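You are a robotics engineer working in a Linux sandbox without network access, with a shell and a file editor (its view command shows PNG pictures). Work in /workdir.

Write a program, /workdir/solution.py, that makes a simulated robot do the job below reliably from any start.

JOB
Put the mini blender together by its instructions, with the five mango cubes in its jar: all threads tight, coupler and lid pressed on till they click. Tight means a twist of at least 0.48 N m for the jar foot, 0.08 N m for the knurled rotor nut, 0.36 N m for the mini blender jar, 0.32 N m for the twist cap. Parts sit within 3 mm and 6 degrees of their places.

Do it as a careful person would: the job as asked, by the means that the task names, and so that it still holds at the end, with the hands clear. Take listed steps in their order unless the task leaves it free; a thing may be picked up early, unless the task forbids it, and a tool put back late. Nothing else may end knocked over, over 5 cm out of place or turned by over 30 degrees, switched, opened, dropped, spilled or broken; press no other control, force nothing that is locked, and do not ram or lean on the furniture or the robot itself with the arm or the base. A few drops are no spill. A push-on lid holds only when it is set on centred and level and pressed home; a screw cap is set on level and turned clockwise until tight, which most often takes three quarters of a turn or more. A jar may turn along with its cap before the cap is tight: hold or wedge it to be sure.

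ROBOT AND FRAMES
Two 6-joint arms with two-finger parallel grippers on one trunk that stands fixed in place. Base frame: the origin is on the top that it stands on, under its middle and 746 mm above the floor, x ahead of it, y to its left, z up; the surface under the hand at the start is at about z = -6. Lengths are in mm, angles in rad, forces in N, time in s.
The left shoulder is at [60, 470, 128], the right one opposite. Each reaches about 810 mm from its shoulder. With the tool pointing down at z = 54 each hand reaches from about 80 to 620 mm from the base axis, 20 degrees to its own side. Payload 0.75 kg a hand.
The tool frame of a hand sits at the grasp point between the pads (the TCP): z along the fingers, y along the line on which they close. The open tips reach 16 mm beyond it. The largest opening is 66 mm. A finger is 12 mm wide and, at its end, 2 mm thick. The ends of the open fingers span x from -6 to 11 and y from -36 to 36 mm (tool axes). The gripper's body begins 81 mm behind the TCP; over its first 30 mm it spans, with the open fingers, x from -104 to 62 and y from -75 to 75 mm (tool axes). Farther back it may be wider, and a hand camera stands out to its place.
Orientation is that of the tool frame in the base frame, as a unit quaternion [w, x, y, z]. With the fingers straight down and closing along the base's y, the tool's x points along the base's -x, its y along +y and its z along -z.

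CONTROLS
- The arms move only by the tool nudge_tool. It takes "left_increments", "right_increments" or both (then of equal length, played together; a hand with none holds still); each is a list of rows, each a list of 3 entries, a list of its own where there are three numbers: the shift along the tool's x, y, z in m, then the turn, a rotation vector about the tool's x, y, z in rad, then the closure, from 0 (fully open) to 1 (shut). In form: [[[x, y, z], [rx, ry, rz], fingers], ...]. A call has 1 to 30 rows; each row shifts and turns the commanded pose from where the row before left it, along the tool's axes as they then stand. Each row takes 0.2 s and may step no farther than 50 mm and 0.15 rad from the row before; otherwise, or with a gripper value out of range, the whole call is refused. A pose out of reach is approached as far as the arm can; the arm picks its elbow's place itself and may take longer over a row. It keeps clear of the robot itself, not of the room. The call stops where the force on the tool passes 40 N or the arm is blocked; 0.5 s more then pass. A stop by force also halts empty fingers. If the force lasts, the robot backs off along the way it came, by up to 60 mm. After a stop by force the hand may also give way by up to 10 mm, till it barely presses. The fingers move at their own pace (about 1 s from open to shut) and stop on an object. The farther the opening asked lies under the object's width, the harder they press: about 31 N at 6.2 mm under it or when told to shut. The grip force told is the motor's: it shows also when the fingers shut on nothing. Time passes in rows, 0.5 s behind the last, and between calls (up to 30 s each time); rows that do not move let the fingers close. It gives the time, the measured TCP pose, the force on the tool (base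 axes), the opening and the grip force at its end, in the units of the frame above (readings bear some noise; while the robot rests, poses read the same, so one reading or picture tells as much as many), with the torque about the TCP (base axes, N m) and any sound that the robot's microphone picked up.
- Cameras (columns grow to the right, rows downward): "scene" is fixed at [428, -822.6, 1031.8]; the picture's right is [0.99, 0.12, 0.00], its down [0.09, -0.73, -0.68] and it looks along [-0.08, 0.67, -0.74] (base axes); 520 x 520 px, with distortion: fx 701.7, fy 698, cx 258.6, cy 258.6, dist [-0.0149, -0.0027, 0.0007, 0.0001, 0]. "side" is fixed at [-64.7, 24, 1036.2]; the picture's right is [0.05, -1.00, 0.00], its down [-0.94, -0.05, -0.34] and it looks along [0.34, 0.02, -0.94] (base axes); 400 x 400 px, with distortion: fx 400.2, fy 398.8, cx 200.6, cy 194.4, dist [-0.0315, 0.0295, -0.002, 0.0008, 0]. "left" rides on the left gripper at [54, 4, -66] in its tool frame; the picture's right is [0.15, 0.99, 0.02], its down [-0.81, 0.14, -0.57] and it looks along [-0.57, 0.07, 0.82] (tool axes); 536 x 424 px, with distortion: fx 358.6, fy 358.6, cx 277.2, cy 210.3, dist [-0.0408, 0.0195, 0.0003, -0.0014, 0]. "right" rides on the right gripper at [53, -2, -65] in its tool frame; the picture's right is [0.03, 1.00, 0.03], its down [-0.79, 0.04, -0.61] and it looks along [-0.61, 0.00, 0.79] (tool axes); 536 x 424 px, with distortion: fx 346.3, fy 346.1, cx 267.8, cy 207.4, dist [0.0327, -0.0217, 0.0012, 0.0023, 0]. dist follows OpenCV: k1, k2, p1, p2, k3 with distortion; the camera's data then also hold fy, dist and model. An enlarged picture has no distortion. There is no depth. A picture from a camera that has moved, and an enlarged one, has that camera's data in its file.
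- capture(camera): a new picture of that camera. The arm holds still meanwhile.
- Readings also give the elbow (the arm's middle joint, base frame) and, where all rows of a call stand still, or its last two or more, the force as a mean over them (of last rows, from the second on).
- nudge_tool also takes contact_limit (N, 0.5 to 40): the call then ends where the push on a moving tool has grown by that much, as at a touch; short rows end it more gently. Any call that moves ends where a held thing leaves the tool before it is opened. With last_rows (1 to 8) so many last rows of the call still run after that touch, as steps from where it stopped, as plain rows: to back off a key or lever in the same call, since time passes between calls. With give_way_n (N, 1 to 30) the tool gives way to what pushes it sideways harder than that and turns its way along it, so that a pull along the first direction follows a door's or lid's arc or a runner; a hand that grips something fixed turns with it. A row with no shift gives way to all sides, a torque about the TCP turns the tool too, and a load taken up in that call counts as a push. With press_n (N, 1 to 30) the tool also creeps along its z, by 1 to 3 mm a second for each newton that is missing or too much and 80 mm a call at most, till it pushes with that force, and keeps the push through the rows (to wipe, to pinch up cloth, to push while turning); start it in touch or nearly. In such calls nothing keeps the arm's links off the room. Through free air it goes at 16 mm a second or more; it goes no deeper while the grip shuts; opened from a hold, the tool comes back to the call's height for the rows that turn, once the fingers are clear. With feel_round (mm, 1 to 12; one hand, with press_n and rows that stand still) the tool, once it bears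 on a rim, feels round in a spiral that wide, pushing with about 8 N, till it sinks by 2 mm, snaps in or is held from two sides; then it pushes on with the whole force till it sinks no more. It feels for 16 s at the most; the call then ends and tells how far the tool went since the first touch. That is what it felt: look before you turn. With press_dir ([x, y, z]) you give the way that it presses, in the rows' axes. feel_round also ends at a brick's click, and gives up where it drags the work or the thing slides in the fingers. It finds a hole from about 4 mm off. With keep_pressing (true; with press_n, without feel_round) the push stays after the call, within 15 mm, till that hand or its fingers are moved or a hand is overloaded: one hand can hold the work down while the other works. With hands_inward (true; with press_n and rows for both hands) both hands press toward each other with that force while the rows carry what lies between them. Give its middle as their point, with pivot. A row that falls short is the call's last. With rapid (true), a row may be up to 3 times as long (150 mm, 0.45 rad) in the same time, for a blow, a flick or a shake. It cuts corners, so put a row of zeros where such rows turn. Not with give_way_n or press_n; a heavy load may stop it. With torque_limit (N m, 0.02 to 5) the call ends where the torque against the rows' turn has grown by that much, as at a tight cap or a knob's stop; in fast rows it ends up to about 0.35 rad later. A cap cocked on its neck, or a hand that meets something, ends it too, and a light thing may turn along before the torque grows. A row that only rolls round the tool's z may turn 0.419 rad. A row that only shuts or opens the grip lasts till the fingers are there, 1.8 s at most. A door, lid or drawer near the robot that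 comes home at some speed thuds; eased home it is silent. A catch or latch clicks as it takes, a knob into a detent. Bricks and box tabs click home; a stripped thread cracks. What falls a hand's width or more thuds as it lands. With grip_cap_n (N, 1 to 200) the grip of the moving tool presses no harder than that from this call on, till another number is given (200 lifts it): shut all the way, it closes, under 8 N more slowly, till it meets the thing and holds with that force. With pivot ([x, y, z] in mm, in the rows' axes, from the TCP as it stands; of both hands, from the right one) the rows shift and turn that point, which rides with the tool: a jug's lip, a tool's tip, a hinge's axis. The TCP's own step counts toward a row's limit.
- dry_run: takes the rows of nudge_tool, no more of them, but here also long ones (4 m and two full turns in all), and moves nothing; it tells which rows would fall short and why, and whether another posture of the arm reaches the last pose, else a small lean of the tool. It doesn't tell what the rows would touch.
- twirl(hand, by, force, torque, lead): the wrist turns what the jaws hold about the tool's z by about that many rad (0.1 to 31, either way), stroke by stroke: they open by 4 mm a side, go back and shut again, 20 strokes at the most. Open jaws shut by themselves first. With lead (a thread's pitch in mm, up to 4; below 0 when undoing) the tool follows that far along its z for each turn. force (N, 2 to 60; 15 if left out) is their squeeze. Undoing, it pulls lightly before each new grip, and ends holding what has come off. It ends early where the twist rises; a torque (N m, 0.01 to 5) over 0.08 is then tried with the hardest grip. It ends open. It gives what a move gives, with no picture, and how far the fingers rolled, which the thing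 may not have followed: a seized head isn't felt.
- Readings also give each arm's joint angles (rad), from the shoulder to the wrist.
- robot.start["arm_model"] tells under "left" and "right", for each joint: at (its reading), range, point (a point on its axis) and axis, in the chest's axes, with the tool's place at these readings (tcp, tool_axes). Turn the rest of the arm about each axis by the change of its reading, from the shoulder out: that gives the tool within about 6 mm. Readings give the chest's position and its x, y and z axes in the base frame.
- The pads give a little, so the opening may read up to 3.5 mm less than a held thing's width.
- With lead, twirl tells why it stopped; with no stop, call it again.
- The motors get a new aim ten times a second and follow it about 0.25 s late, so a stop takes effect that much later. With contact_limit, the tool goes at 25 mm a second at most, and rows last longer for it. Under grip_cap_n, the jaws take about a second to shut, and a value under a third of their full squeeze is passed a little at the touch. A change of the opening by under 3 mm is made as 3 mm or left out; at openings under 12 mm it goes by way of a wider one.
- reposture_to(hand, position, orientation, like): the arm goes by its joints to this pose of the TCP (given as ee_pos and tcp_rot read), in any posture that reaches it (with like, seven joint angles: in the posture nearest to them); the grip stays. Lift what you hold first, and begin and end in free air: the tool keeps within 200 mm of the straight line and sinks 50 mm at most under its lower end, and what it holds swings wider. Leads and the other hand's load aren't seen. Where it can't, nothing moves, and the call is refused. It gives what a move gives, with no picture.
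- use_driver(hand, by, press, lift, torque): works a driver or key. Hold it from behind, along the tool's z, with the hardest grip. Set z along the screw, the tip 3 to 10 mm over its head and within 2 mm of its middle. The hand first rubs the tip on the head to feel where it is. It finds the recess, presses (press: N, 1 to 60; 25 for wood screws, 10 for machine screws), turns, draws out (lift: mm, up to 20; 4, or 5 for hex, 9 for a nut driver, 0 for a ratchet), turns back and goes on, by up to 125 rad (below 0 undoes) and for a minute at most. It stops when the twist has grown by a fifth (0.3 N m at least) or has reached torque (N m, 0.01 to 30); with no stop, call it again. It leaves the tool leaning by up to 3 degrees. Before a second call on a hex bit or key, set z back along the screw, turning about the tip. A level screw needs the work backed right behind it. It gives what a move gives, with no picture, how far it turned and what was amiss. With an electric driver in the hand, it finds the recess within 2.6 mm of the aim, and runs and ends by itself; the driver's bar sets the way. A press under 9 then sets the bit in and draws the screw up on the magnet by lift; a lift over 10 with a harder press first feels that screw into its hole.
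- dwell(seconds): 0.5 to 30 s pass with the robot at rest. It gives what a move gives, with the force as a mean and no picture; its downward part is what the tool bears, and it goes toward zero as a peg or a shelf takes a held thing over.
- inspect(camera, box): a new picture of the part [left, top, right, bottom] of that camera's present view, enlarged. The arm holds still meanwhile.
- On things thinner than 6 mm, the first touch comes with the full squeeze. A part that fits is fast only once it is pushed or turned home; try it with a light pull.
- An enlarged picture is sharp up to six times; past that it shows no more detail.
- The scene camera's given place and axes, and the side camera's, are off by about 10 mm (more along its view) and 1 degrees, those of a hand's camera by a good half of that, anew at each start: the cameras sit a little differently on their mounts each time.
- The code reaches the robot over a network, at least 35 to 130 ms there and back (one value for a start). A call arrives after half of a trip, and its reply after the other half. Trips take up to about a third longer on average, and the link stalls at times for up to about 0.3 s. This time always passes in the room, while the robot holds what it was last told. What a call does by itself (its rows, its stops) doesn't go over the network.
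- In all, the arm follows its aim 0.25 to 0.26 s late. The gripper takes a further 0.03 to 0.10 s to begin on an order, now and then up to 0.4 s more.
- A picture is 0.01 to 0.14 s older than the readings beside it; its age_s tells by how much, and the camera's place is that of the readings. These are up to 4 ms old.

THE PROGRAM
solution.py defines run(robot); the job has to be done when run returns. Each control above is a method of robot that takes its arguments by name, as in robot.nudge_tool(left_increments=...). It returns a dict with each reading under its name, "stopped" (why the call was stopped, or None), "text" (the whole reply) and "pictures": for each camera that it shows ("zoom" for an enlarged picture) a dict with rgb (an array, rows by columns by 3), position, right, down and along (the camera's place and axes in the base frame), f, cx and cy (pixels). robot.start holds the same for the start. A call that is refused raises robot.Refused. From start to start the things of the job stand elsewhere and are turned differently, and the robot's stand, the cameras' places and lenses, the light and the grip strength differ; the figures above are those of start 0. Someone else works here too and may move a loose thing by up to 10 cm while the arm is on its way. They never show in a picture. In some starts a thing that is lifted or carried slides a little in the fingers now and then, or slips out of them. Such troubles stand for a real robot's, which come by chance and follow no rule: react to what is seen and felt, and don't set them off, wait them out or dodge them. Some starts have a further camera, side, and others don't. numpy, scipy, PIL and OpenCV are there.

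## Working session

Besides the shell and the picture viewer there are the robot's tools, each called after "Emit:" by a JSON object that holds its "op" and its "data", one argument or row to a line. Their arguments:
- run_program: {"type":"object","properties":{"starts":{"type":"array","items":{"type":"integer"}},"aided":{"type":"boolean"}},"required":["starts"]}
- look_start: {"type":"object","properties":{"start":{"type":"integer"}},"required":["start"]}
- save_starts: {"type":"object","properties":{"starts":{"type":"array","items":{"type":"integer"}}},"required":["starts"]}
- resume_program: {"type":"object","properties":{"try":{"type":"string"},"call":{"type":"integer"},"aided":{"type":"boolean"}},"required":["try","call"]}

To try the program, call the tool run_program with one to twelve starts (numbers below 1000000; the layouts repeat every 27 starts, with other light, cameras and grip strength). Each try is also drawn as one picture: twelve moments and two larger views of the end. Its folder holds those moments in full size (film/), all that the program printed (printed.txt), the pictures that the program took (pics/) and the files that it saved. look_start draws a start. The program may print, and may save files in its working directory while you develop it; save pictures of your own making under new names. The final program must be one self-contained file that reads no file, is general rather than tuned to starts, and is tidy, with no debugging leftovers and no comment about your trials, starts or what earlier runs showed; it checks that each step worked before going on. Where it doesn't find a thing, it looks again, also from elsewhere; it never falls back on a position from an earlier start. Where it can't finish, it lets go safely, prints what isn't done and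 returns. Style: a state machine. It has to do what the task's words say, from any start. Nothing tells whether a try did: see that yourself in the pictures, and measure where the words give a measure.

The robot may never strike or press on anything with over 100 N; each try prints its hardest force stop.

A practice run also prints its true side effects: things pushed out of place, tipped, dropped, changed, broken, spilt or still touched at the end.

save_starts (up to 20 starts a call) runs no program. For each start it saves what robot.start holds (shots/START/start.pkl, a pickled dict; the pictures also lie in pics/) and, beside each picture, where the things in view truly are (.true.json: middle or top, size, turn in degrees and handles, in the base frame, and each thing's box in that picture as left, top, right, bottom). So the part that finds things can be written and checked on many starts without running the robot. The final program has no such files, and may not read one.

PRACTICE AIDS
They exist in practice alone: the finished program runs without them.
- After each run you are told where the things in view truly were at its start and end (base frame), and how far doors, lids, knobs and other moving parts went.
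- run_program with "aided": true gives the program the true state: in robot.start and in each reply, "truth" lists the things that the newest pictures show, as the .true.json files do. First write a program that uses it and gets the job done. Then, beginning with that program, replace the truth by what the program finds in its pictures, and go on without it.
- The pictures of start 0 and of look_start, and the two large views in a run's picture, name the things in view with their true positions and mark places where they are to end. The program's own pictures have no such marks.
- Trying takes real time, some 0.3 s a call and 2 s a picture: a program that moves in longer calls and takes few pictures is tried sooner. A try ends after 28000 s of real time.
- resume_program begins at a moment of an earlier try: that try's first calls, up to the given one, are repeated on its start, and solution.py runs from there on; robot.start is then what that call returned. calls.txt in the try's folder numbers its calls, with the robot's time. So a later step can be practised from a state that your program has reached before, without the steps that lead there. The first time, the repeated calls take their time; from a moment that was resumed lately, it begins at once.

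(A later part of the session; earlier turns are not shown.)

View /tmp/m.png

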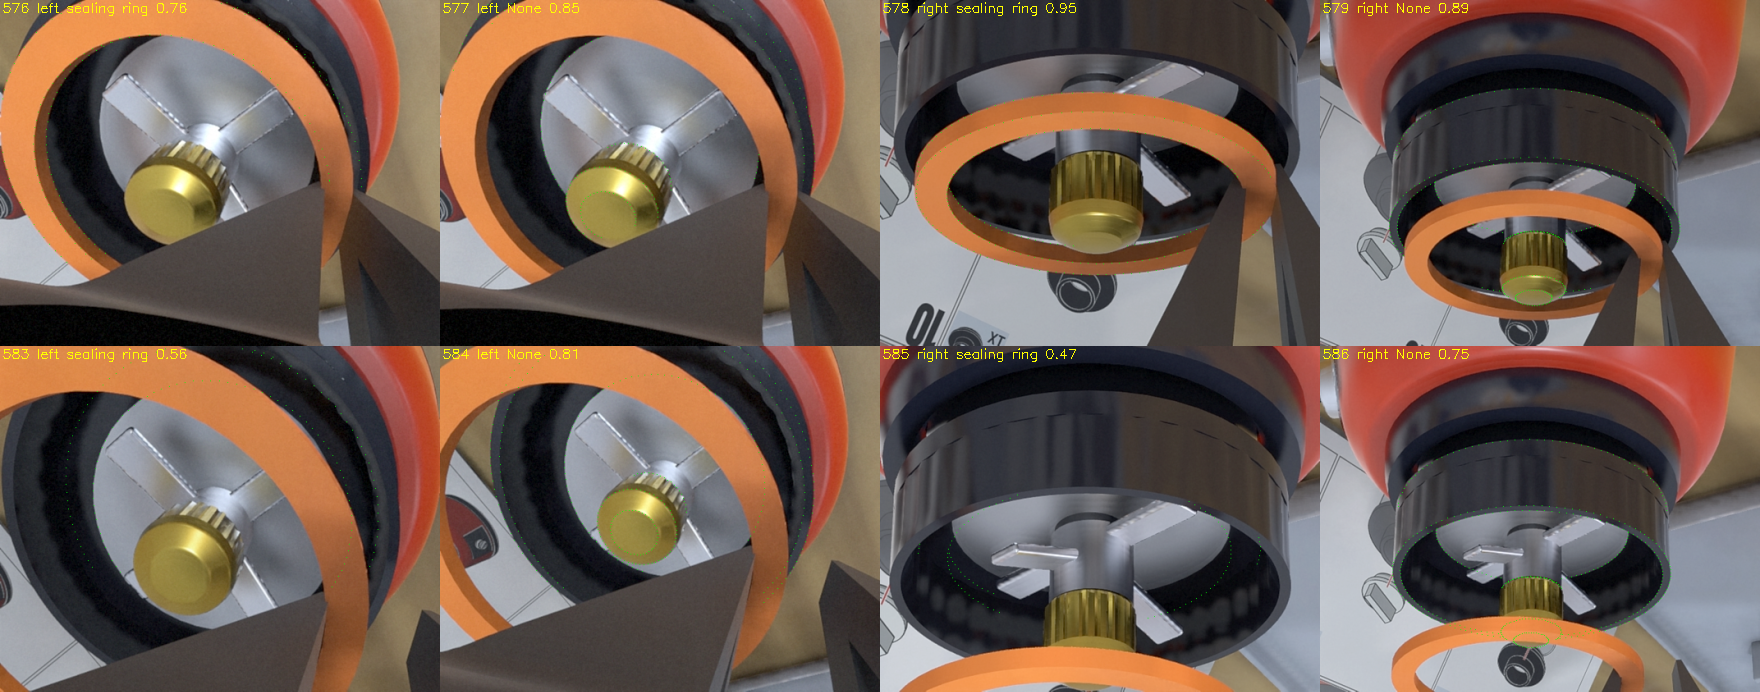

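```bash
cd /workdir && wc -l src/* && cat src/p80_job.py
```

```text
   63 src/dev0.py
  107 src/p00_head.py
  364 src/p10_vision.py
  235 src/p20_shapes.py
  234 src/p30_arm.py
  145 src/p40_survey.py
  131 src/p50_room.py
  147 src/p60_finder.py
  145 src/p70_plans.py
  432 src/p80_job.py
 2003 total
# ---------------------------------------------------------------- the job

MOST_TROUBLES = 10                          # for one part


class Job:
    """A state machine: each state is a method that returns the next one."""

    def __init__(self, robot):
        self.link = Link(robot)
        self.room = Room(self.link)
        self.finder, self.planner = Finder(self.room), Planner(self.room)
        self.to_do = list(STEPS)
        self.engaged = []                   # the holds whose fingers are at a part
        self.hold = None                    # the newest hold on the part in work
        self.in_hand = None                 # that part's pose in the tool frame
        self.on_seat = None                 # the turn with which it is set on its seat
        self.centre = None                  # the point about which it is screwed
        self.lost_cubes = 0
        self.begin_part()

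    def begin_part(self):
        self.thing = None                   # the part in work, where it was last let go or seen
        self.carried = False
        self.room.set_in = None
        self.turned = 0.0
        self.troubles = 0

    @property
    def part(self):
        return self.to_do[0]

    @property
    def arm(self):
        return self.hold.arm

    @property
    def fastening(self):
        return {"press": self.press, "screw": self.screw}.get(self.part.fastening, self.check)

    def work(self, state):
        while state:
            #D enter(self, state)
            try:
                state = state()
            except Trouble as trouble:
                print(f"{self.part.name}, {state.__name__}: {trouble}")
                self.troubles += 1
                state = state if state in (self.calibrate, self.take_stock) else self.recover
            if state and self.troubles >= MOST_TROUBLES:
                state = self.finish

    # ------------------------------------------------------------ handling

    def take(self, hold, frame):
        """Shut a hand on a part that stands still; returns the part's pose in the tool frame."""
        arm, part = hold.arm, hold.part
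        arm.jaws = hold.loose
        self.room.travel(arm, backed(frame @ hold.tool, hold.way))
        seen = self.room.cameras[arm].look_for(part.shape.sized(self.room.scale), frame, 7)
        if not seen.support:
            raise Trouble("it is not where it was")
        frame = upright(Estimate(frame, [1.5, 1.5, 1, 0.002, 0.002, 0.1]).refined(seen).frame)
        #D log('take', part.name, off(part, frame), round(seen.support, 2))
        tool = frame @ hold.tool
        arm.settle(backed(tool, hold.way - 8), 1.5, 3, 0.03)
        self.engaged.append(hold)
        for way in (6, 0):
            arm.move(backed(tool, way), 5)
            if arm.miss(backed(tool, way))[:3] @ tool[:3, 2] > 8:
                raise Trouble("the fingers met something")
            if way:
                arm.settle(backed(tool, way), 0.8, 1.2)
        #D before = arm.miss(tool)[:3]
        arm.grip(OPENING if hold.grip.inside else 0, hold.grip.force)
        #D log('  gripped', arm.opening, round(hold.opening, 1), before.round(1), arm.miss(tool)[:3].round(1))
        if not hold.is_shut_on_part():
            raise Trouble("the fingers missed it")
        centred = np.eye(3)[:2] if hold.grip.inside else tool[None, :3, 1]
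        return inverse(arm.frame) @ shift(*-centred.T @ centred @ arm.miss(tool)[:3]) @ frame

    def let_go(self):
        """Open the hands that are at a part, and draw them back."""
        holds, self.engaged, self.carried = self.engaged, [], False
        for hold in holds:
            hold.arm.relax()
        for hold in holds:
            hold.arm.load = hold.arm.load[:0]
            hold.arm.grip(hold.loose)
        for hold in holds[::-1]:
            hold.arm.anchor()
            hold.arm.move(backed(hold.arm.frame, hold.way), 6)

    def watch(self, arm):
        """Bring an arm's camera to look at the seat from beside the other hand's work."""
        seat, tip = self.room.seat(self.part), self.part.grips[0].tip
        busy = [(WORKSPACE, shift(*place + tip * UP)) for place in (seat[:3, 3], self.thing.place)]
        distance, lean = [(320, 0.5), (280, 0.8), (350, 0.3)][self.troubles % 3]
        return self.room.face(arm, seat[:3, 3] + 10 * UP, distance, lean, avoid=busy)

    def find_seat(self, arm):
        """Make sure with one arm's camera of where the blender stands."""
        room = self.room
        for _ in range(3):
            found = self.watch(arm).look_for(room.stack_shape(self.part), room.seat(self.part), 20)
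            if found.support:
                room.base.frame = shift(*found.place[:2], room.base.place[2])
                #D log('seat', off(BASE, room.base.frame), round(found.support, 2))
                return
            self.finder.find_base(arm)
        raise Trouble("its seat is not to be seen")

    def held(self, slip=1.0):
        """Where the held part should be by now, give or take some slip."""
        tool = self.arm.frame
        frame, lever = tool @ self.in_hand, np.eye(6)
        lever[:3, 3:] = np.cross(np.eye(3), frame[:3, 3] - apply(tool, TIP)).T
        doubt = np.diag([2 * slip, 0.5, 2 * slip, 0.02, 0.05 * slip, 0.03]) ** 2
        return Estimate(frame, lever @ rotated(doubt, tool[:3, :3]) @ lever.T)

    def measure(self, expected, radius=6):
        """Where the part and its seat are, by both cameras."""
        room, height = self.room, self.part.seat * self.room.scale
        shape, stack = self.part.shape.sized(room.scale), room.stack_shape(self.part)
        seat = Estimate(shift(*room.base.place[:2], room.table + height), [4, 4, 1, 0.006, 0.006, 0.1])

        def seen_by(camera):
            part = camera.look_for(shape, expected.frame, radius, 0.08, behind=[(stack, seat.frame)])
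            under = camera.look_for(stack, seat.frame, radius + 4, behind=[(shape, expected.frame)])
            return part, under if seat.agrees(under) else unseen(seat.frame)

        own, other = seen_by(room.cameras[self.arm]), seen_by(room.cameras[room.other[self.arm]])
        part, seat = fused([expected.refined(own[0]), seat.refined(own[1])], other)
        part.support = (own[0].support + other[0].support) / 2
        room.base.frame = shift(*seat.place - height * UP)
        #D measured(self, expected, own, other, part, seat)
        return part, seat

    def has_slid(self):
        """Search for a part that may have slid and swung in the fingers, and note its new pose."""
        room, part, expected = self.room, self.part, self.held(slip=5)
        shape, tip = part.shape.sized(room.scale), self.arm.frame @ shift(*TIP)
        swings = sorted(np.arange(-0.6, 0.6, 5 / (part.height + part.girth + 20)), key=abs)
        guesses = [tip @ pose(rot(angle * Y_AXIS)) @ inverse(tip) @ expected.frame for angle in swings]
        points = np.vstack([apply(guess, shape.points) for guess in guesses])
        views = [camera.look(points, 15, [(room.stack_shape(part), room.seat(part))])
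                 for camera in room.cameras.values()]
        options = [expected.frame] + [expected.refined(match(view, shape, guesses, 14, 0.05)).frame for view in views]
        fits = [[match(view, shape, [option], 4, 0.02) for view in views] for option in options]
        supports = np.array([[found.support for found in pair] for pair in fits])
        best = supports.sum(1).argmax()
        #D log('  slid?', supports.round(2).tolist(), [twist_of(inverse(tip) @ o @ inverse(options[0]) @ tip).round(2) for o in options[1:]])
        if (supports[best] - supports[0]).sum() < 0.1 or supports[best].max() < shape.enough:
            return False
        for found in fits[best]:
            expected = expected.refined(found) if found.support > shape.enough else expected
        self.in_hand = inverse(self.arm.frame) @ expected.frame
        return True

    def measure_held(self):
        """Bring the held part's pose in the hand up to date; returns its offset from its seat."""
        if not self.hold.is_shut_on_part():
            raise Trouble("it is no longer in the fingers")
        found, seat = self.measure(self.held())
        if found.support < self.part.sure and self.has_slid():
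            found, seat = self.measure(self.held())
        if not seat.support or not found.support:
            raise Trouble("it is not seen over its seat")
        self.in_hand = inverse(self.arm.frame) @ found.frame
        return found.place - seat.place

    def above(self, height):
        """The tool's pose with the held part at a height over its seat."""
        return raised(self.room.seat(self.part) @ self.on_seat @ inverse(self.in_hand), height * self.room.scale)

    def release(self):
        """Let the part go where it is set in; returns where it and its seat are seen then."""
        if self.hold in self.engaged:
            self.thing.frame = upright(self.held().frame)
            self.room.base.frame = shift(*self.thing.place[:2], self.room.base.place[2])
            if self.part.fastening in ("lay", "drop"):
                self.thing.frame[2, 3] = self.room.seat(self.part)[2, 3]
        self.let_go()
        found, seat = self.measure(Estimate(self.thing.frame, [4, 4, 4, 0.05, 0.05, 1]), 8)
        if not found.support:
            raise Trouble("it is not seen on its seat")
        self.thing.frame = upright(found.frame)
        return found, seat

    def turn(self, tools, **options):
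        """Turn the held part through these poses of the tool, pressing it down; returns why it stopped."""
        arm, before = self.arm, self.arm.frame
        stopped = arm.send(arm.route(tools), press=self.part.push, at=self.centre, **options)
        self.turned += (0.3 - rotvec(arm.frame[:3, :3] @ before[:3, :3].T)[2]) % (2 * np.pi) - 0.3
        if stopped and "torque" not in stopped:
            raise Trouble(stopped)
        return stopped

    # ------------------------------------------------------------ states

    def calibrate(self):
        room = self.room
        self.finder.find_mounts()
        self.finder.find_base(room.arms[0])
        for arm in room.arms:
            self.finder.survey_base(arm)
            room.park(arm)
        room.table = room.base.place[2]
        room.fixtures.append((LEAFLET, room.base.frame))
        return self.take_stock

    def take_stock(self):
        room = self.room
        self.finder.take_stock(self.to_do)
        if not any(thing.part is JAR for thing in room.loose):
            raise Trouble("the jar is not to be found")
        room.floor = TRAYS, shift(z=room.table)
        for thing in [thing for thing in room.loose if thing.part in (FOOT, LID)]:
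            for roll in (-1.2, 1.2):
                self.finder.calibrate_on(room.nearer_arm(thing.place), thing, (210, 0.05, roll), 18)
        room.base.frame = shift(*room.survey[room.base])
        room.table = room.base.place[2]
        return self.find

    def find(self):
        room, last_seen = self.room, [self.thing.place[:2]] if self.thing else []
        for _ in range(4):
            self.finder.take_stock([self.part], last_seen)
            things = [thing for thing in room.loose if thing.part is self.part]
            if not things:
                break
            self.thing = max(things, key=lambda thing: thing.score)
            if self.finder.locate(room.nearer_arm(self.thing.place), self.thing):
                return self.pick
            last_seen = [self.thing.place[:2]]
        if self.part is CUBE and self.lost_cubes >= self.to_do.count(CUBE):
            print("A cube that slipped is not on the table; it is taken to have fallen into the jar.")
            return self.go_on
        raise Trouble("it is not to be found")

    def pick(self):
        room = self.room
        self.hold = self.planner.for_picking(self.thing)
        self.find_seat(room.other[self.arm])
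        self.in_hand = self.take(self.hold, self.thing.frame)
        room.loose.remove(self.thing)
        self.carried = True
        self.arm.load = apply(self.in_hand, self.part.body.skin * room.scale)
        self.arm.move(raised(self.arm.frame, 30), 8)
        return self.fill if self.part is CUBE else self.place

    def place(self):
        """Line the held part up over its seat, with the fingertips clear of that too."""
        arm, part = self.arm, self.part
        self.hold.tool = inverse(self.in_hand)
        self.on_seat = self.planner.for_placing(self.hold)
        self.room.travel(arm, self.above(part.entry + 20 + part.height / 8))
        self.measure_held()
        for _ in range(4):
            lowest = apply(inverse(self.in_hand), finger_corners(0, 1))[:, 2].min(initial=0)
            tool = self.above(part.entry + 4 - lowest)
            if arm.leeway(tool) < -0.06:
                return self.put_back
            arm.move(tool, 5)
            arm.settle(tool, 0.6 * part.play)
            aside = np.hypot(*self.measure_held()[:2])
            if aside < part.play and tilt_of(self.held().frame) < 0.06:
                break
        if aside > 2 * part.play:
            raise Trouble("it does not line up")
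        return self.check if part.fastening == "drop" else self.lower

    def lower(self):
        """Lower the held part till it bears on its seat."""
        room, arm, part = self.room, self.arm, self.part
        self.link.heard = ""
        for height in np.arange(part.rests - 5, part.entry + 2, 5)[::-1]:
            arm.move(self.above(height), 2)
            reached = -arm.miss(self.above(0))[2] / room.scale
            #D log('  lower', round(height, 1), 'reached', round(reached, 1), arm.miss(self.above(0))[:2].round(1), truly(part).split(' yaw')[0])
            if reached > height + 7:
                break
        offset = self.measure_held()
        if np.hypot(*offset[:2]) > 2 * part.play or offset[2] > (part.rests + part.entry) / 2 + 0.5:
            raise Trouble("it does not go in")
        self.carried, room.set_in, self.thing.frame = False, self.thing, upright(self.held().frame)
        return self.fastening if self.hold.turns else self.regrip

    def press(self):
        arm, joints = self.arm, self.arm.joints
        for force in (12, 20, 26, 32):
            if "snap" in self.link.heard or arm.send([joints], 3, 0, force, self.held().place):
                break
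            #D log('  press', force, self.link.heard, arm.reading('wrist_force'), (self.held().frame - self.room.seat(self.part))[:3, 3])
        if "snap" not in self.link.heard:
            raise Trouble("it does not click")
        return self.check

    def screw(self):
        """One brisk stroke, which ends where the twist rises."""
        arm, part = self.arm, self.part
        self.centre = apply(arm.frame @ self.in_hand, self.hold.grip.tip * UP)
        arm.go([arm.joints], eager=0, press=part.push, at=self.centre)
        if part.held_under and len(self.engaged) == 1:
            steadying = self.planner.for_steadying(self.hold, self.planner.stroke(arm, self.centre, part.turn)[::2])
            if not steadying:
                raise Trouble(f"the other hand does not get at the {part.held_under.name}")
            self.take(steadying, self.room.seat(part.held_under))
        stroke = self.planner.stroke(arm, self.centre, 2 * np.pi, NOTCH if part is NUT else NOTCH / 2)
        stopped = self.turn(stroke, torque_limit=max(part.twist / 4, 0.06))
        #D log('  stroke', len(stroke), stopped, 'turned', round(np.degrees(self.turned)), 'M', arm.reading('torque'), arm.opening, (self.held().frame - self.room.seat(part))[:3, 3].round(1), truly(part))
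        if self.turned > 1.3 * part.turn + 4:
            self.turned = 0.0
            raise Trouble("it does not get tight")
        return self.tighten if stopped else self.regrip

    def tighten(self):
        """Turn on in small steps till the twist is surely high enough, or stays high."""
        arm, twists = self.arm, []
        friction = 0.05 + 0.25 * abs(np.sin(self.hold.lean))       # what the joints may add to the reading
        arm.go([arm.joints], eager=0, press=self.part.push, at=self.centre)
        for tool in self.planner.stroke(arm, self.centre, 0.9, NOTCH / 4):
            self.turn([tool], rest=0)
            twists.append(arm.reading("torque")[2] - self.part.twist)
            #D TW.append((round(twists[-1] + self.part.twist, 2).item(), round(np.degrees(self.turned))))
            if twists[-1] > friction or np.sum(np.greater(twists, 0)) > 11:
                #D log('  tight', TW, arm.opening, truly(self.part)); TW.clear()
                return self.check
            if len(twists) > 5 and max(twists[-6:]) < -self.part.twist / 2:
                #D log('  loose', TW, arm.opening, truly(self.part)); TW.clear()
                return self.screw
        #D log('  not tight', TW, arm.opening, truly(self.part)); TW.clear()
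        return self.regrip

    def regrip(self):
        self.release()
        watcher = self.room.other[self.arm]
        self.hold = self.planner.for_turning(self.part, self.thing.frame, max(self.part.turn - self.turned, 0.7))
        self.in_hand = inverse(self.hold.tool)
        if self.arm is watcher:
            self.watch(self.room.other[watcher])
        self.in_hand = self.take(self.hold, self.thing.frame)
        return self.fastening

    def check(self):
        found, seat = self.release()
        aside = apart(found.place, seat.place) if seat.support else 0
        amiss = max(aside / 3, abs(found.place[2] - seat.place[2]) / 2.7, tilt_of(found.frame) / 0.1)
        if amiss > (2 if self.part.fastening == "press" else 1):       # a click tells more than a picture
            raise Trouble("it does not sit right")
        self.room.built.append(self.part)
        return self.go_on

    def fill(self):
        """Lower a cube into the jar and let it go there."""
        room, arm = self.room, self.arm
        opening = self.hold.opening + 6
        mouth = self.planner.for_filling(arm, opening)
        room.travel(arm, backed(room.seat(JAR) @ mouth.tool, mouth.way + 15))
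        if not self.measure(self.held())[1].support:
            raise Trouble("the jar is not where it was")
        tool = room.seat(JAR) @ mouth.tool
        arm.settle(backed(tool, mouth.way), 1.5, 3, 0.03)
        arm.move(tool, 6)
        if not self.hold.is_shut_on_part():
            raise Trouble("it is no longer in the fingers")
        self.hold.loose, self.hold.way = opening, mouth.way
        self.let_go()
        return self.go_on

    def go_on(self):
        self.to_do.pop(0)
        self.begin_part()
        return self.find if self.to_do else self.finish

    def recover(self):
        """Get back to a state from which the part in work can be tried again."""
        for arm in self.room.arms:
            at_part = any(hold.arm is arm for hold in self.engaged)
            if self.carried if at_part else arm.ran_into_something:
                arm.relax()
                arm.move(raised(arm.frame, 35), 6)
        if self.carried:
            if self.hold.is_shut_on_part():
                self.find_seat(self.room.other[self.arm])
                return self.put_back if self.troubles % 4 == 0 else self.fill if self.part is CUBE else self.place
            self.thing.frame = self.held().frame
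            self.lost_cubes += self.part is CUBE
        self.let_go()
        on_blender = self.thing and apart(self.thing.place, self.room.base.place) < BASE.girth
        return self.review if on_blender and self.part is not CUBE else self.find

    def review(self):
        """See whether the part, which no hand holds, is on its seat."""
        room, part = self.room, self.part
        room.set_in, self.thing.frame = self.thing, room.seat(part)
        room.park(self.arm)
        self.find_seat(room.other[self.arm])
        self.thing.frame = room.seat(part)
        is_there = self.finder.locate(self.arm, self.thing)
        if is_there and apart(self.thing.place, room.base.place) < 5:
            return self.check if self.fastening == self.check else self.regrip
        room.set_in = None
        room.loose += [self.thing] * is_there
        return self.pick if is_there else self.find

    def put_back(self):
        """Set the carried part down where it was taken."""
        tool = self.thing.frame @ inverse(self.in_hand)
        self.room.travel(self.arm, raised(tool, 30))
        self.arm.move(tool, 5)
        self.let_go()
        self.room.loose.append(self.thing)
        self.troubles += 1
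        return self.find

    def finish(self):
        """Put down what is still held, take the hands away and tell what is left."""
        try:
            if self.carried:
                self.put_back()
            self.let_go()
            for arm in self.room.arms:
                self.room.park(arm)
        except Trouble as trouble:
            print(f"The hands could not be taken away: {trouble}")
        print("Not done: " + ", ".join(part.name for part in self.to_do) if self.to_do else "The blender is together.")


def run(robot):
    job = Job(robot)
    job.work(job.calibrate)
```

```bash
cd /workdir && cat src/p00_head.py src/p20_shapes.py
```

```text
"""Assemble the mini blender with two arms, guided by the hand cameras."""
from copy import copy
from functools import lru_cache
from itertools import product
from typing import NamedTuple

import cv2
import numpy as np
from scipy.linalg import block_diag
from scipy.spatial import ConvexHull
from scipy.spatial.transform import Rotation

HANDS = ("left", "right")
X_AXIS, Y_AXIS, UP = np.eye(3)


# ---------------------------------------------------------------- geometry (mm, rad)

def rot(vector):
    return Rotation.from_rotvec(np.asarray(vector, float)).as_matrix()


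def rotvec(matrix):
    return Rotation.from_matrix(matrix).as_rotvec()


def unit(vector):
    return vector / (np.linalg.norm(vector, axis=-1, keepdims=True) + 1e-12)


def wrap(angle, period=2 * np.pi):
    return (angle + period / 2) % period - period / 2


def bearing(vector):
    return np.arctan2(vector[1], vector[0])


def heading(angle):
    return np.array([np.cos(angle), np.sin(angle), 0.0])


def pose(rotation=None, position=(0, 0, 0)):
    frame = np.eye(4)
    frame[:3, 3] = position
    if rotation is not None:
        frame[:3, :3] = rotation
    return frame


def inverse(frame):
    return pose(frame[:3, :3].T, -frame[:3, :3].T @ frame[:3, 3])


def apply(frame, points):
    return np.asarray(points, float) @ frame[:3, :3].T + frame[:3, 3]


def shift(x=0.0, y=0.0, z=0.0):
    return pose(None, (x, y, z))


def spin(angle):
    return pose(rot(angle * UP))


def motion(twist):
    """The small motion with this shift and rotation vector."""
    return pose(rot(twist[3:]), twist[:3])


def twist_of(frame):
    return np.r_[frame[:3, 3], rotvec(frame[:3, :3])]


def swing(start, end):
    """The shortest rotation that takes one direction to another."""
    normal = np.cross(start, end)
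    return rot(unit(normal) * np.arctan2(np.linalg.norm(normal), start @ end))


def turned(frame, centre, angle):
    """A pose turned clockwise about the upright axis through a point."""
    return shift(*centre) @ spin(-angle) @ shift(*-centre) @ frame


def raised(frame, height):
    return shift(z=height) @ frame


def apart(first, second):
    """The level distance between two points."""
    return np.hypot(first[0] - second[0], first[1] - second[1])


def ball(centre, radius):
    return centre + radius * np.vstack([np.eye(3), -np.eye(3)])


def tilt_of(frame):
    return np.arccos(np.clip(frame[2, 2], -1, 1))


def upright(frame):
    return pose(swing(frame[:3, 2], UP) @ frame[:3, :3], frame[:3, 3])


# ---------------------------------------------------------------- the hand

OPENING = 66.0
TIP = np.array([3.8, 0.0, 16.0])            # between the fingertips, in the tool frame


def tool_axes(yaw, lean=0.0):
    """Fingers down and closing level, the camera looking toward yaw, the tips swung that way by lean."""
    return rot(yaw * UP) @ rot(-lean * Y_AXIS) @ np.diag([-1.0, 1.0, -1.0])


def tool_at(tip, axes):
    return pose(axes, tip - axes @ TIP)


def backed(tool, way=40.0):
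    return tool @ shift(z=-way)


def cuboid(low, high):
    return np.stack(np.meshgrid(*zip(low, high)), -1).reshape(-1, 3).astype(float)


def drum(radius, bottom, top, sides=48):
    return np.array([radius * heading(2 * np.pi * k / sides) + z * UP for k in range(sides) for z in (bottom, top)])


def finger_corners(opening, side):
    """One finger in the tool frame: four corners for each section, from its tip to its root."""
    sections = [(16, -1.1, 8.65, -0.25, 1.3), (-24, -16.2, 16.75, 4.1, 18.7), (-55, -27, 26, 6, 29),
                (-80, -16, 22, 6, 28)]
    return np.array([(x, side * (y + opening / 2), z) for z, x0, x1, y0, y1 in sections
                     for x, y in ((x0, y0), (x1, y0), (x1, y1), (x0, y1))])


def fingers_outline(opening):
    """The fingers' outline as the hand's own camera sees it."""
    lines = []
    for side in (1, -1):
        chain = finger_corners(opening, side)[[6, 2, 1, 0, 4]][::side]
        lines += [(start, end, LIGHTER) for start, end in zip(chain, chain[1:])]
    return Shape(lines=lines, faint=0.01, blur=0.5)


@lru_cache(maxsize=None)
def fingers(opening):
    return [Block(finger_corners(opening, side), 1.0) for side in (1, -1)]


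def spread_in_bore(radius, depth, lean, farthest=40.0):
    """How far ahead of a bore's axis the fingertips have most room at a depth, and the opening that fills it."""
    corners = finger_corners(0, 1)
    outer = (np.linspace(corners[[2, 3]], corners[[6, 7]], 41), np.linspace(corners[[6, 7]], corners[[10, 11]], 32))
    points = (np.vstack(outer).reshape(-1, 3) - TIP) @ tool_axes(0, lean).T
    points = points[points[:, 2] < depth]
    ahead = np.linspace(-farthest, farthest, 161)
    room = (np.sqrt(np.maximum(radius ** 2 - (points[:, 0] + ahead[:, None]) ** 2, 0)) - points[:, 1]).min(1)
    return ahead[room.argmax()], 2 * room.max()


HAND_BODY = [Block(cuboid((-20, -76, -106), (36, 76, -80))),        # the fingers' rail
             Block(cuboid((-108, -23, -134), (-28, 23, -92))),      # the housing on its back
             Block(cuboid((30, -12, -92), (64, 12, -68))),          # the camera
             Block(cuboid((-32, -32, -235), (28, 32, -106)))]       # the wrist


# ---------------------------------------------------------------- the parts at their mean size

class Grip(NamedTuple):
    """A way to take a part, with the fingers closing along its y or spreading in a bore."""

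    width: float                            # of what lies between the fingers, or of the bore
    tip: float                              # the fingertips' height on the part
    top: float                              # the upper edge of the gripped faces
    yaws: tuple = tuple(range(0, 360, 5))   # the turns of the hand about the part that will do, in degrees
    aside: float = 0.0                      # how far from the part's axis it is taken
    spare: float = 14.0                     # the room left for the fingers to come in
    force: float = 200.0
    inside: bool = False
    leans: tuple = (-1.0, 1.0)              # the least and the most that the hand may lean
    drawback: float = 0.0                   # against the part's other grips

    def hold(self, lean, scale):
        """The tool's pose on the part, and the opening that it is held with."""
        tip = self.tip * scale + 4.9 * abs(np.sin(lean))
        depth = self.top * scale - tip
        ahead, opening = depth / 2 * np.tan(lean), self.width * scale
        if self.inside:
            ahead, opening = spread_in_bore(opening / 2, depth, lean)
        return tool_at(np.array([ahead, self.aside * scale, tip]), tool_axes(0, lean)), opening

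    def loosened(self, opening):
        return float(np.clip(opening + (-self.spare if self.inside else self.spare), 0, OPENING))


class Part:
    """A kind of part. Heights are those of its bottom.

    grips:   those that it is carried with
    turning: those that it is turned with, if others
    seat:    above the base's bottom, once it is home
    rests:   above that, when it is set in but not yet fastened
    entry:   above that, when it has missed its opening
    play:    how far off its axis it may be set in
    levels:  above the table, about where it may lie
    twist:   the torque (N m) that makes it tight, with some to spare
    turn:    about how far (rad) it has to be turned
    push:    the force (N) that holds the blender down meanwhile
    held_under: the part that the other hand keeps from turning along
    carries: whether the next parts are lined up by it
    sure:    the share of its edges that nothing else bears out
    landmark: the edges by which it is first picked out, if others
    built_in: those that it shows on the blender, if others
    """

    def __init__(self, name, shape, outline, grips=(), turning=(), seat=0.0, rests=0.0, entry=0.0, play=1.2,
                 levels=(6,), fastening="lay", twist=0.0, turn=0.0, push=0.0, held_under=None, carries=False,
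                 sure=0.65, landmark=None, built_in=None):
        self.name, self.shape, self.landmark, self.built_in = name, shape, landmark or shape, built_in or shape
        self.grips, self.turning = grips, turning or grips
        self.body, self.height = Block(outline), outline[:, 2].max()
        self.swept = Block(np.vstack([apply(spin(k * np.pi / 6), outline) for k in range(12)]))
        self.girth, self.sure, self.levels = outline[:, 1].max(), sure, levels
        self.seat, self.rests, self.entry, self.play = seat, rests, entry, play
        self.fastening, self.twist, self.turn, self.push = fastening, twist, turn, push
        self.held_under, self.carries = held_under, carries


def section(*corners):
    return [start + end for start, end in zip(corners, corners[1:])]


def strip(start, end, half_width, heights, turn=0.0, sides=(0, 1, 2, 3)):
    """The sides of a rectangle that runs outward along x, turned about z."""
    corners = apply(spin(turn), [(start, -half_width, heights[0]), (end, -half_width, heights[1]),
                                 (end, half_width, heights[1]), (start, half_width, heights[0])])
    return [(corners[i], corners[(i + 1) % 4], ANY) for i in sides]


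def rounded(low, high, radius):
    """The corners of a cuboid with rounded edges."""
    out = unit(np.array(list(product((-1, -0.5, -0.01, 0.01, 0.5, 1), repeat=3))))
    return np.where(out > 0, np.subtract(high, radius), np.add(low, radius)) + radius * out


BASE = Part(
    "base",
    Shape(walls=section((0, 84.6), (35.9, 84.6), (37.9, 96.2), (43.8, 96.2), (45.1, 84.6), (52, 83), (58, 72),
                        (61.7, 55), (67.3, 18), (67.3, 8)),
          rings=[(43.8, 96.2, ANY), (37.9, 96.2, ANY), (45.1, 84.6, LIGHTER), (35.9, 84.6, -LIGHTER),
                 (3.65, 92.1, REDDER), (67.3, 8, ANY)]),
    np.vstack([drum(78, 0, 55, 12), drum(48, 0, 97, 12)]), carries=True)
COUPLER = Part(
    "coupler",
    Shape(walls=section((0, 11.9), (12.5, 11.9), (12.5, 0)),
          rings=[(12.5, 11.9, ANY), (12.5, 0, ANY)],
          lines=[line for k in range(6) for line in strip(5.35, 11.95, 1.37, (15.25, 15.25), k * np.pi / 3)],
          period=np.pi / 3),
    drum(13, 0, 15.3, 12), [Grip(25, 4.5, 11.9)], seat=85.3, rests=1.2, entry=6.8, play=0.8,
    fastening="press", sure=0.76)
FOOT = Part(
    "jar foot",
    Shape(walls=section((0, 50), (2.9, 49), (2.9, 25), (7.4, 25), (7.4, 22.2), (37, 22.2), (37, 33), (38.8, 37.5),
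                        (41.1, 37.5), (40.5, 17), (35.6, 11), (35.6, 0)),
          rings=[(41.1, 37.5, ANY), (38.8, 37.5, ANY), (29, 22.2, -LIGHTER), (7.4, 25, ANY), (40.5, 17, ANY),
                 (35.6, 0, LIGHTER)],
          flanks=[(2.9, 27, 2.9, 48, ANY)]),
    np.vstack([drum(42, 0, 37.5, 12), [(0, 0, 50)]]),
    [Grip(4.3, 25, 37.5, aside=side * 39) for side in (1, -1)], [Grip(76, 24.5, 37.5, inside=True, leans=(0.4, 1))],
    seat=87, rests=1.4, entry=10.9, fastening="screw", twist=0.56, turn=1.9, push=18, carries=True)
ROTOR = Part(
    "rotor",
    Shape(walls=section((3.3, 15.4), (8.7, 15.4), (8.7, 0)),
          rings=[(8.7, 15.4, ANY), (3.3, 15.4, LIGHTER)],
          lines=[line for turn in (0, np.pi) for line in strip(8.7, 24.3, 3.55, (8.6, 13.8), turn, (0, 1, 2))
                 + strip(8.7, 25.8, 3.55, (2.2, 2.2), turn + np.pi / 2, (0, 1, 2))],
          period=np.pi),
    drum(26, 0, 15.4, 12), [Grip(17.4, 5.5, 15.4, (0, 20, 160, 180, 200, 340))],
    seat=112.4, entry=23.5, play=0.8, sure=0.72)
NUT = Part(
    "rotor nut",
    Shape(walls=section((0, 15.9), (5.2, 15.9), (8.9, 13.3), (9.1, 0)),
          rings=[(8.85, 13.3, ANY), (5.15, 15.9, ANY), (9, 0, -WARMER)],
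          flanks=[(9, 0, 8.85, 13.3, -WARMER)]),
    drum(9.5, 0, 15.9, 12), [Grip(18.2, 4, 13.3, force=27)], seat=128, rests=6.3, entry=8.3,
    fastening="screw", play=0.8, twist=0.11, turn=43, push=8, sure=0.7)
RING = Part(
    "sealing ring",
    Shape(walls=section((30.1, 0), (30.1, 4), (36.2, 4), (36.2, 0)),
          rings=[(36.2, 4, ANY), (36.2, 0, -WARMER), (30.1, 4, ANY), (30.1, 0, WARMER)], enough=0.5),
    drum(37, 0, 4, 12), [Grip(6.1, -1, 4, (75, 90, 105, 255, 270, 285), aside=33.2, spare=9)],
    seat=109.1, entry=15.4, fastening="drop", levels=(28, 4))
MOUTH = [Grip(82.4, 103, 130, spare=16, inside=True), Grip(82.4, 112, 130, spare=16, inside=True, drawback=0.5)]
JAR_RIM = [(44.25, 130, -LIGHTER), (41.35, 130, LIGHTER)]
JAR = Part(
    "jar",
    Shape(rings=JAR_RIM + [(35.6, 0, ANY), (32.5, 0, ANY)],
          flanks=[(42.2, 40, 44.25, 128, ANY)],
          rods=[((47, 0, 113), (62, 0, 113), 6, LIGHTER), ((76.4, 0, 98), (76.4, 0, 72), 6, LIGHTER),
                ((62, 0, 55.3), (47, 0, 55.3), 6, LIGHTER)],
          period=2 * np.pi, enough=0.35),
    np.vstack([drum(45, 0, 130, 12), cuboid((70, -6, 50), (83, 6, 119))]),
    [Grip(3, 114, 130, tuple(side * np.arange(-40, 221, 5)), aside=side * 42.7, spare=18) for side in (1, -1)],
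    [grip._replace(leans=(-0.3, 0.6)) for grip in MOUTH],
    seat=113.1, rests=3.3, entry=9.7, fastening="screw", twist=0.45, turn=5.4, push=14, carries=True, sure=0.5,
    landmark=Shape(rings=JAR_RIM),
    built_in=Shape(walls=section((0, 50), (41, 50), (41, 30), (39.5, 11.4)),     # the filling, on the foot and collar
                   rings=JAR_RIM + [(41.1, 11.4, ANY), (40.5, -9.1, ANY), (43.8, -16.9, ANY), (45.1, -28.5, LIGHTER)],
                   flanks=[(42.2, 40, 44.25, 128, ANY), (40.5, -9.1, 41.1, 11.4, LIGHTER)]))
CUBE = Part(
    "mango cube",
    Shape(lumps=[(rounded((-9.6, -9.6, 0), (9.6, 9.6, 20.2), 3), -(REDDER + WARMER + LIGHTER / 2) / 1.4)],
          period=np.pi / 2, enough=0.55, vague=0.4, faint=0.015, blur=0.5),
    cuboid((-10.4, -10.4, 0), (10.4, 10.4, 20.7)), [Grip(20.5, 7, 20.7, (0, 90, 180, 270), force=4)],
    seat=JAR.seat + JAR.height, fastening="fill", sure=0.64)
LID = Part(
    "lid",
    Shape(walls=section((0, 5), (21.9, 5), (21.9, 30.8), (26.5, 30.8), (26.8, 14.4), (47.13, 14.4), (47.13, 9.9),
                        (40, 9.9), (40, 0)),
          rings=[(47.13, 14.4, ANY), (47.13, 9.9, LIGHTER), (26.5, 30.8, ANY), (21.9, 30.8, ANY), (26.8, 14.4, ANY)]),
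    np.vstack([drum(48, 0, 14.4, 12), drum(27, 0, 30.8, 12)]), [Grip(53, 17.5, 30.8)],
    seat=233.6, rests=1.5, entry=9.5, fastening="press", carries=True)
CAP_DISCS = [drum(25, 10.3, 13.5), drum(19.9, 0, 10.3)]
CAP = Part(
    "twist cap",
    Shape(lumps=[(lump, ANY) for lump in CAP_DISCS + [rounded((-20, -3.8, 13.5), (20, 3.8, 26.8), 1.2)]],
          period=np.pi, enough=0.36, vague=0.3, faint=0.009, blur=1.7),
    np.vstack([drum(25.5, 0, 13.5, 12), cuboid((-20, -4, 13), (20, 4, 26.8))]),
    [Grip(7.6, 15.5, 26.8, (0, 180)), Grip(39.5, 15.5, 26.8, (90, 270), spare=12, drawback=0.5)],
    seat=254.8, rests=3, entry=9.6, fastening="screw", twist=0.41, turn=1.9, push=10, held_under=LID, sure=0.55,
    landmark=Shape(lumps=[(disc, -REDDER - LIGHTER / 2) for disc in CAP_DISCS]))

STEPS = [COUPLER, FOOT, ROTOR, NUT, RING, JAR] + [CUBE] * 5 + [LID, CAP]
```

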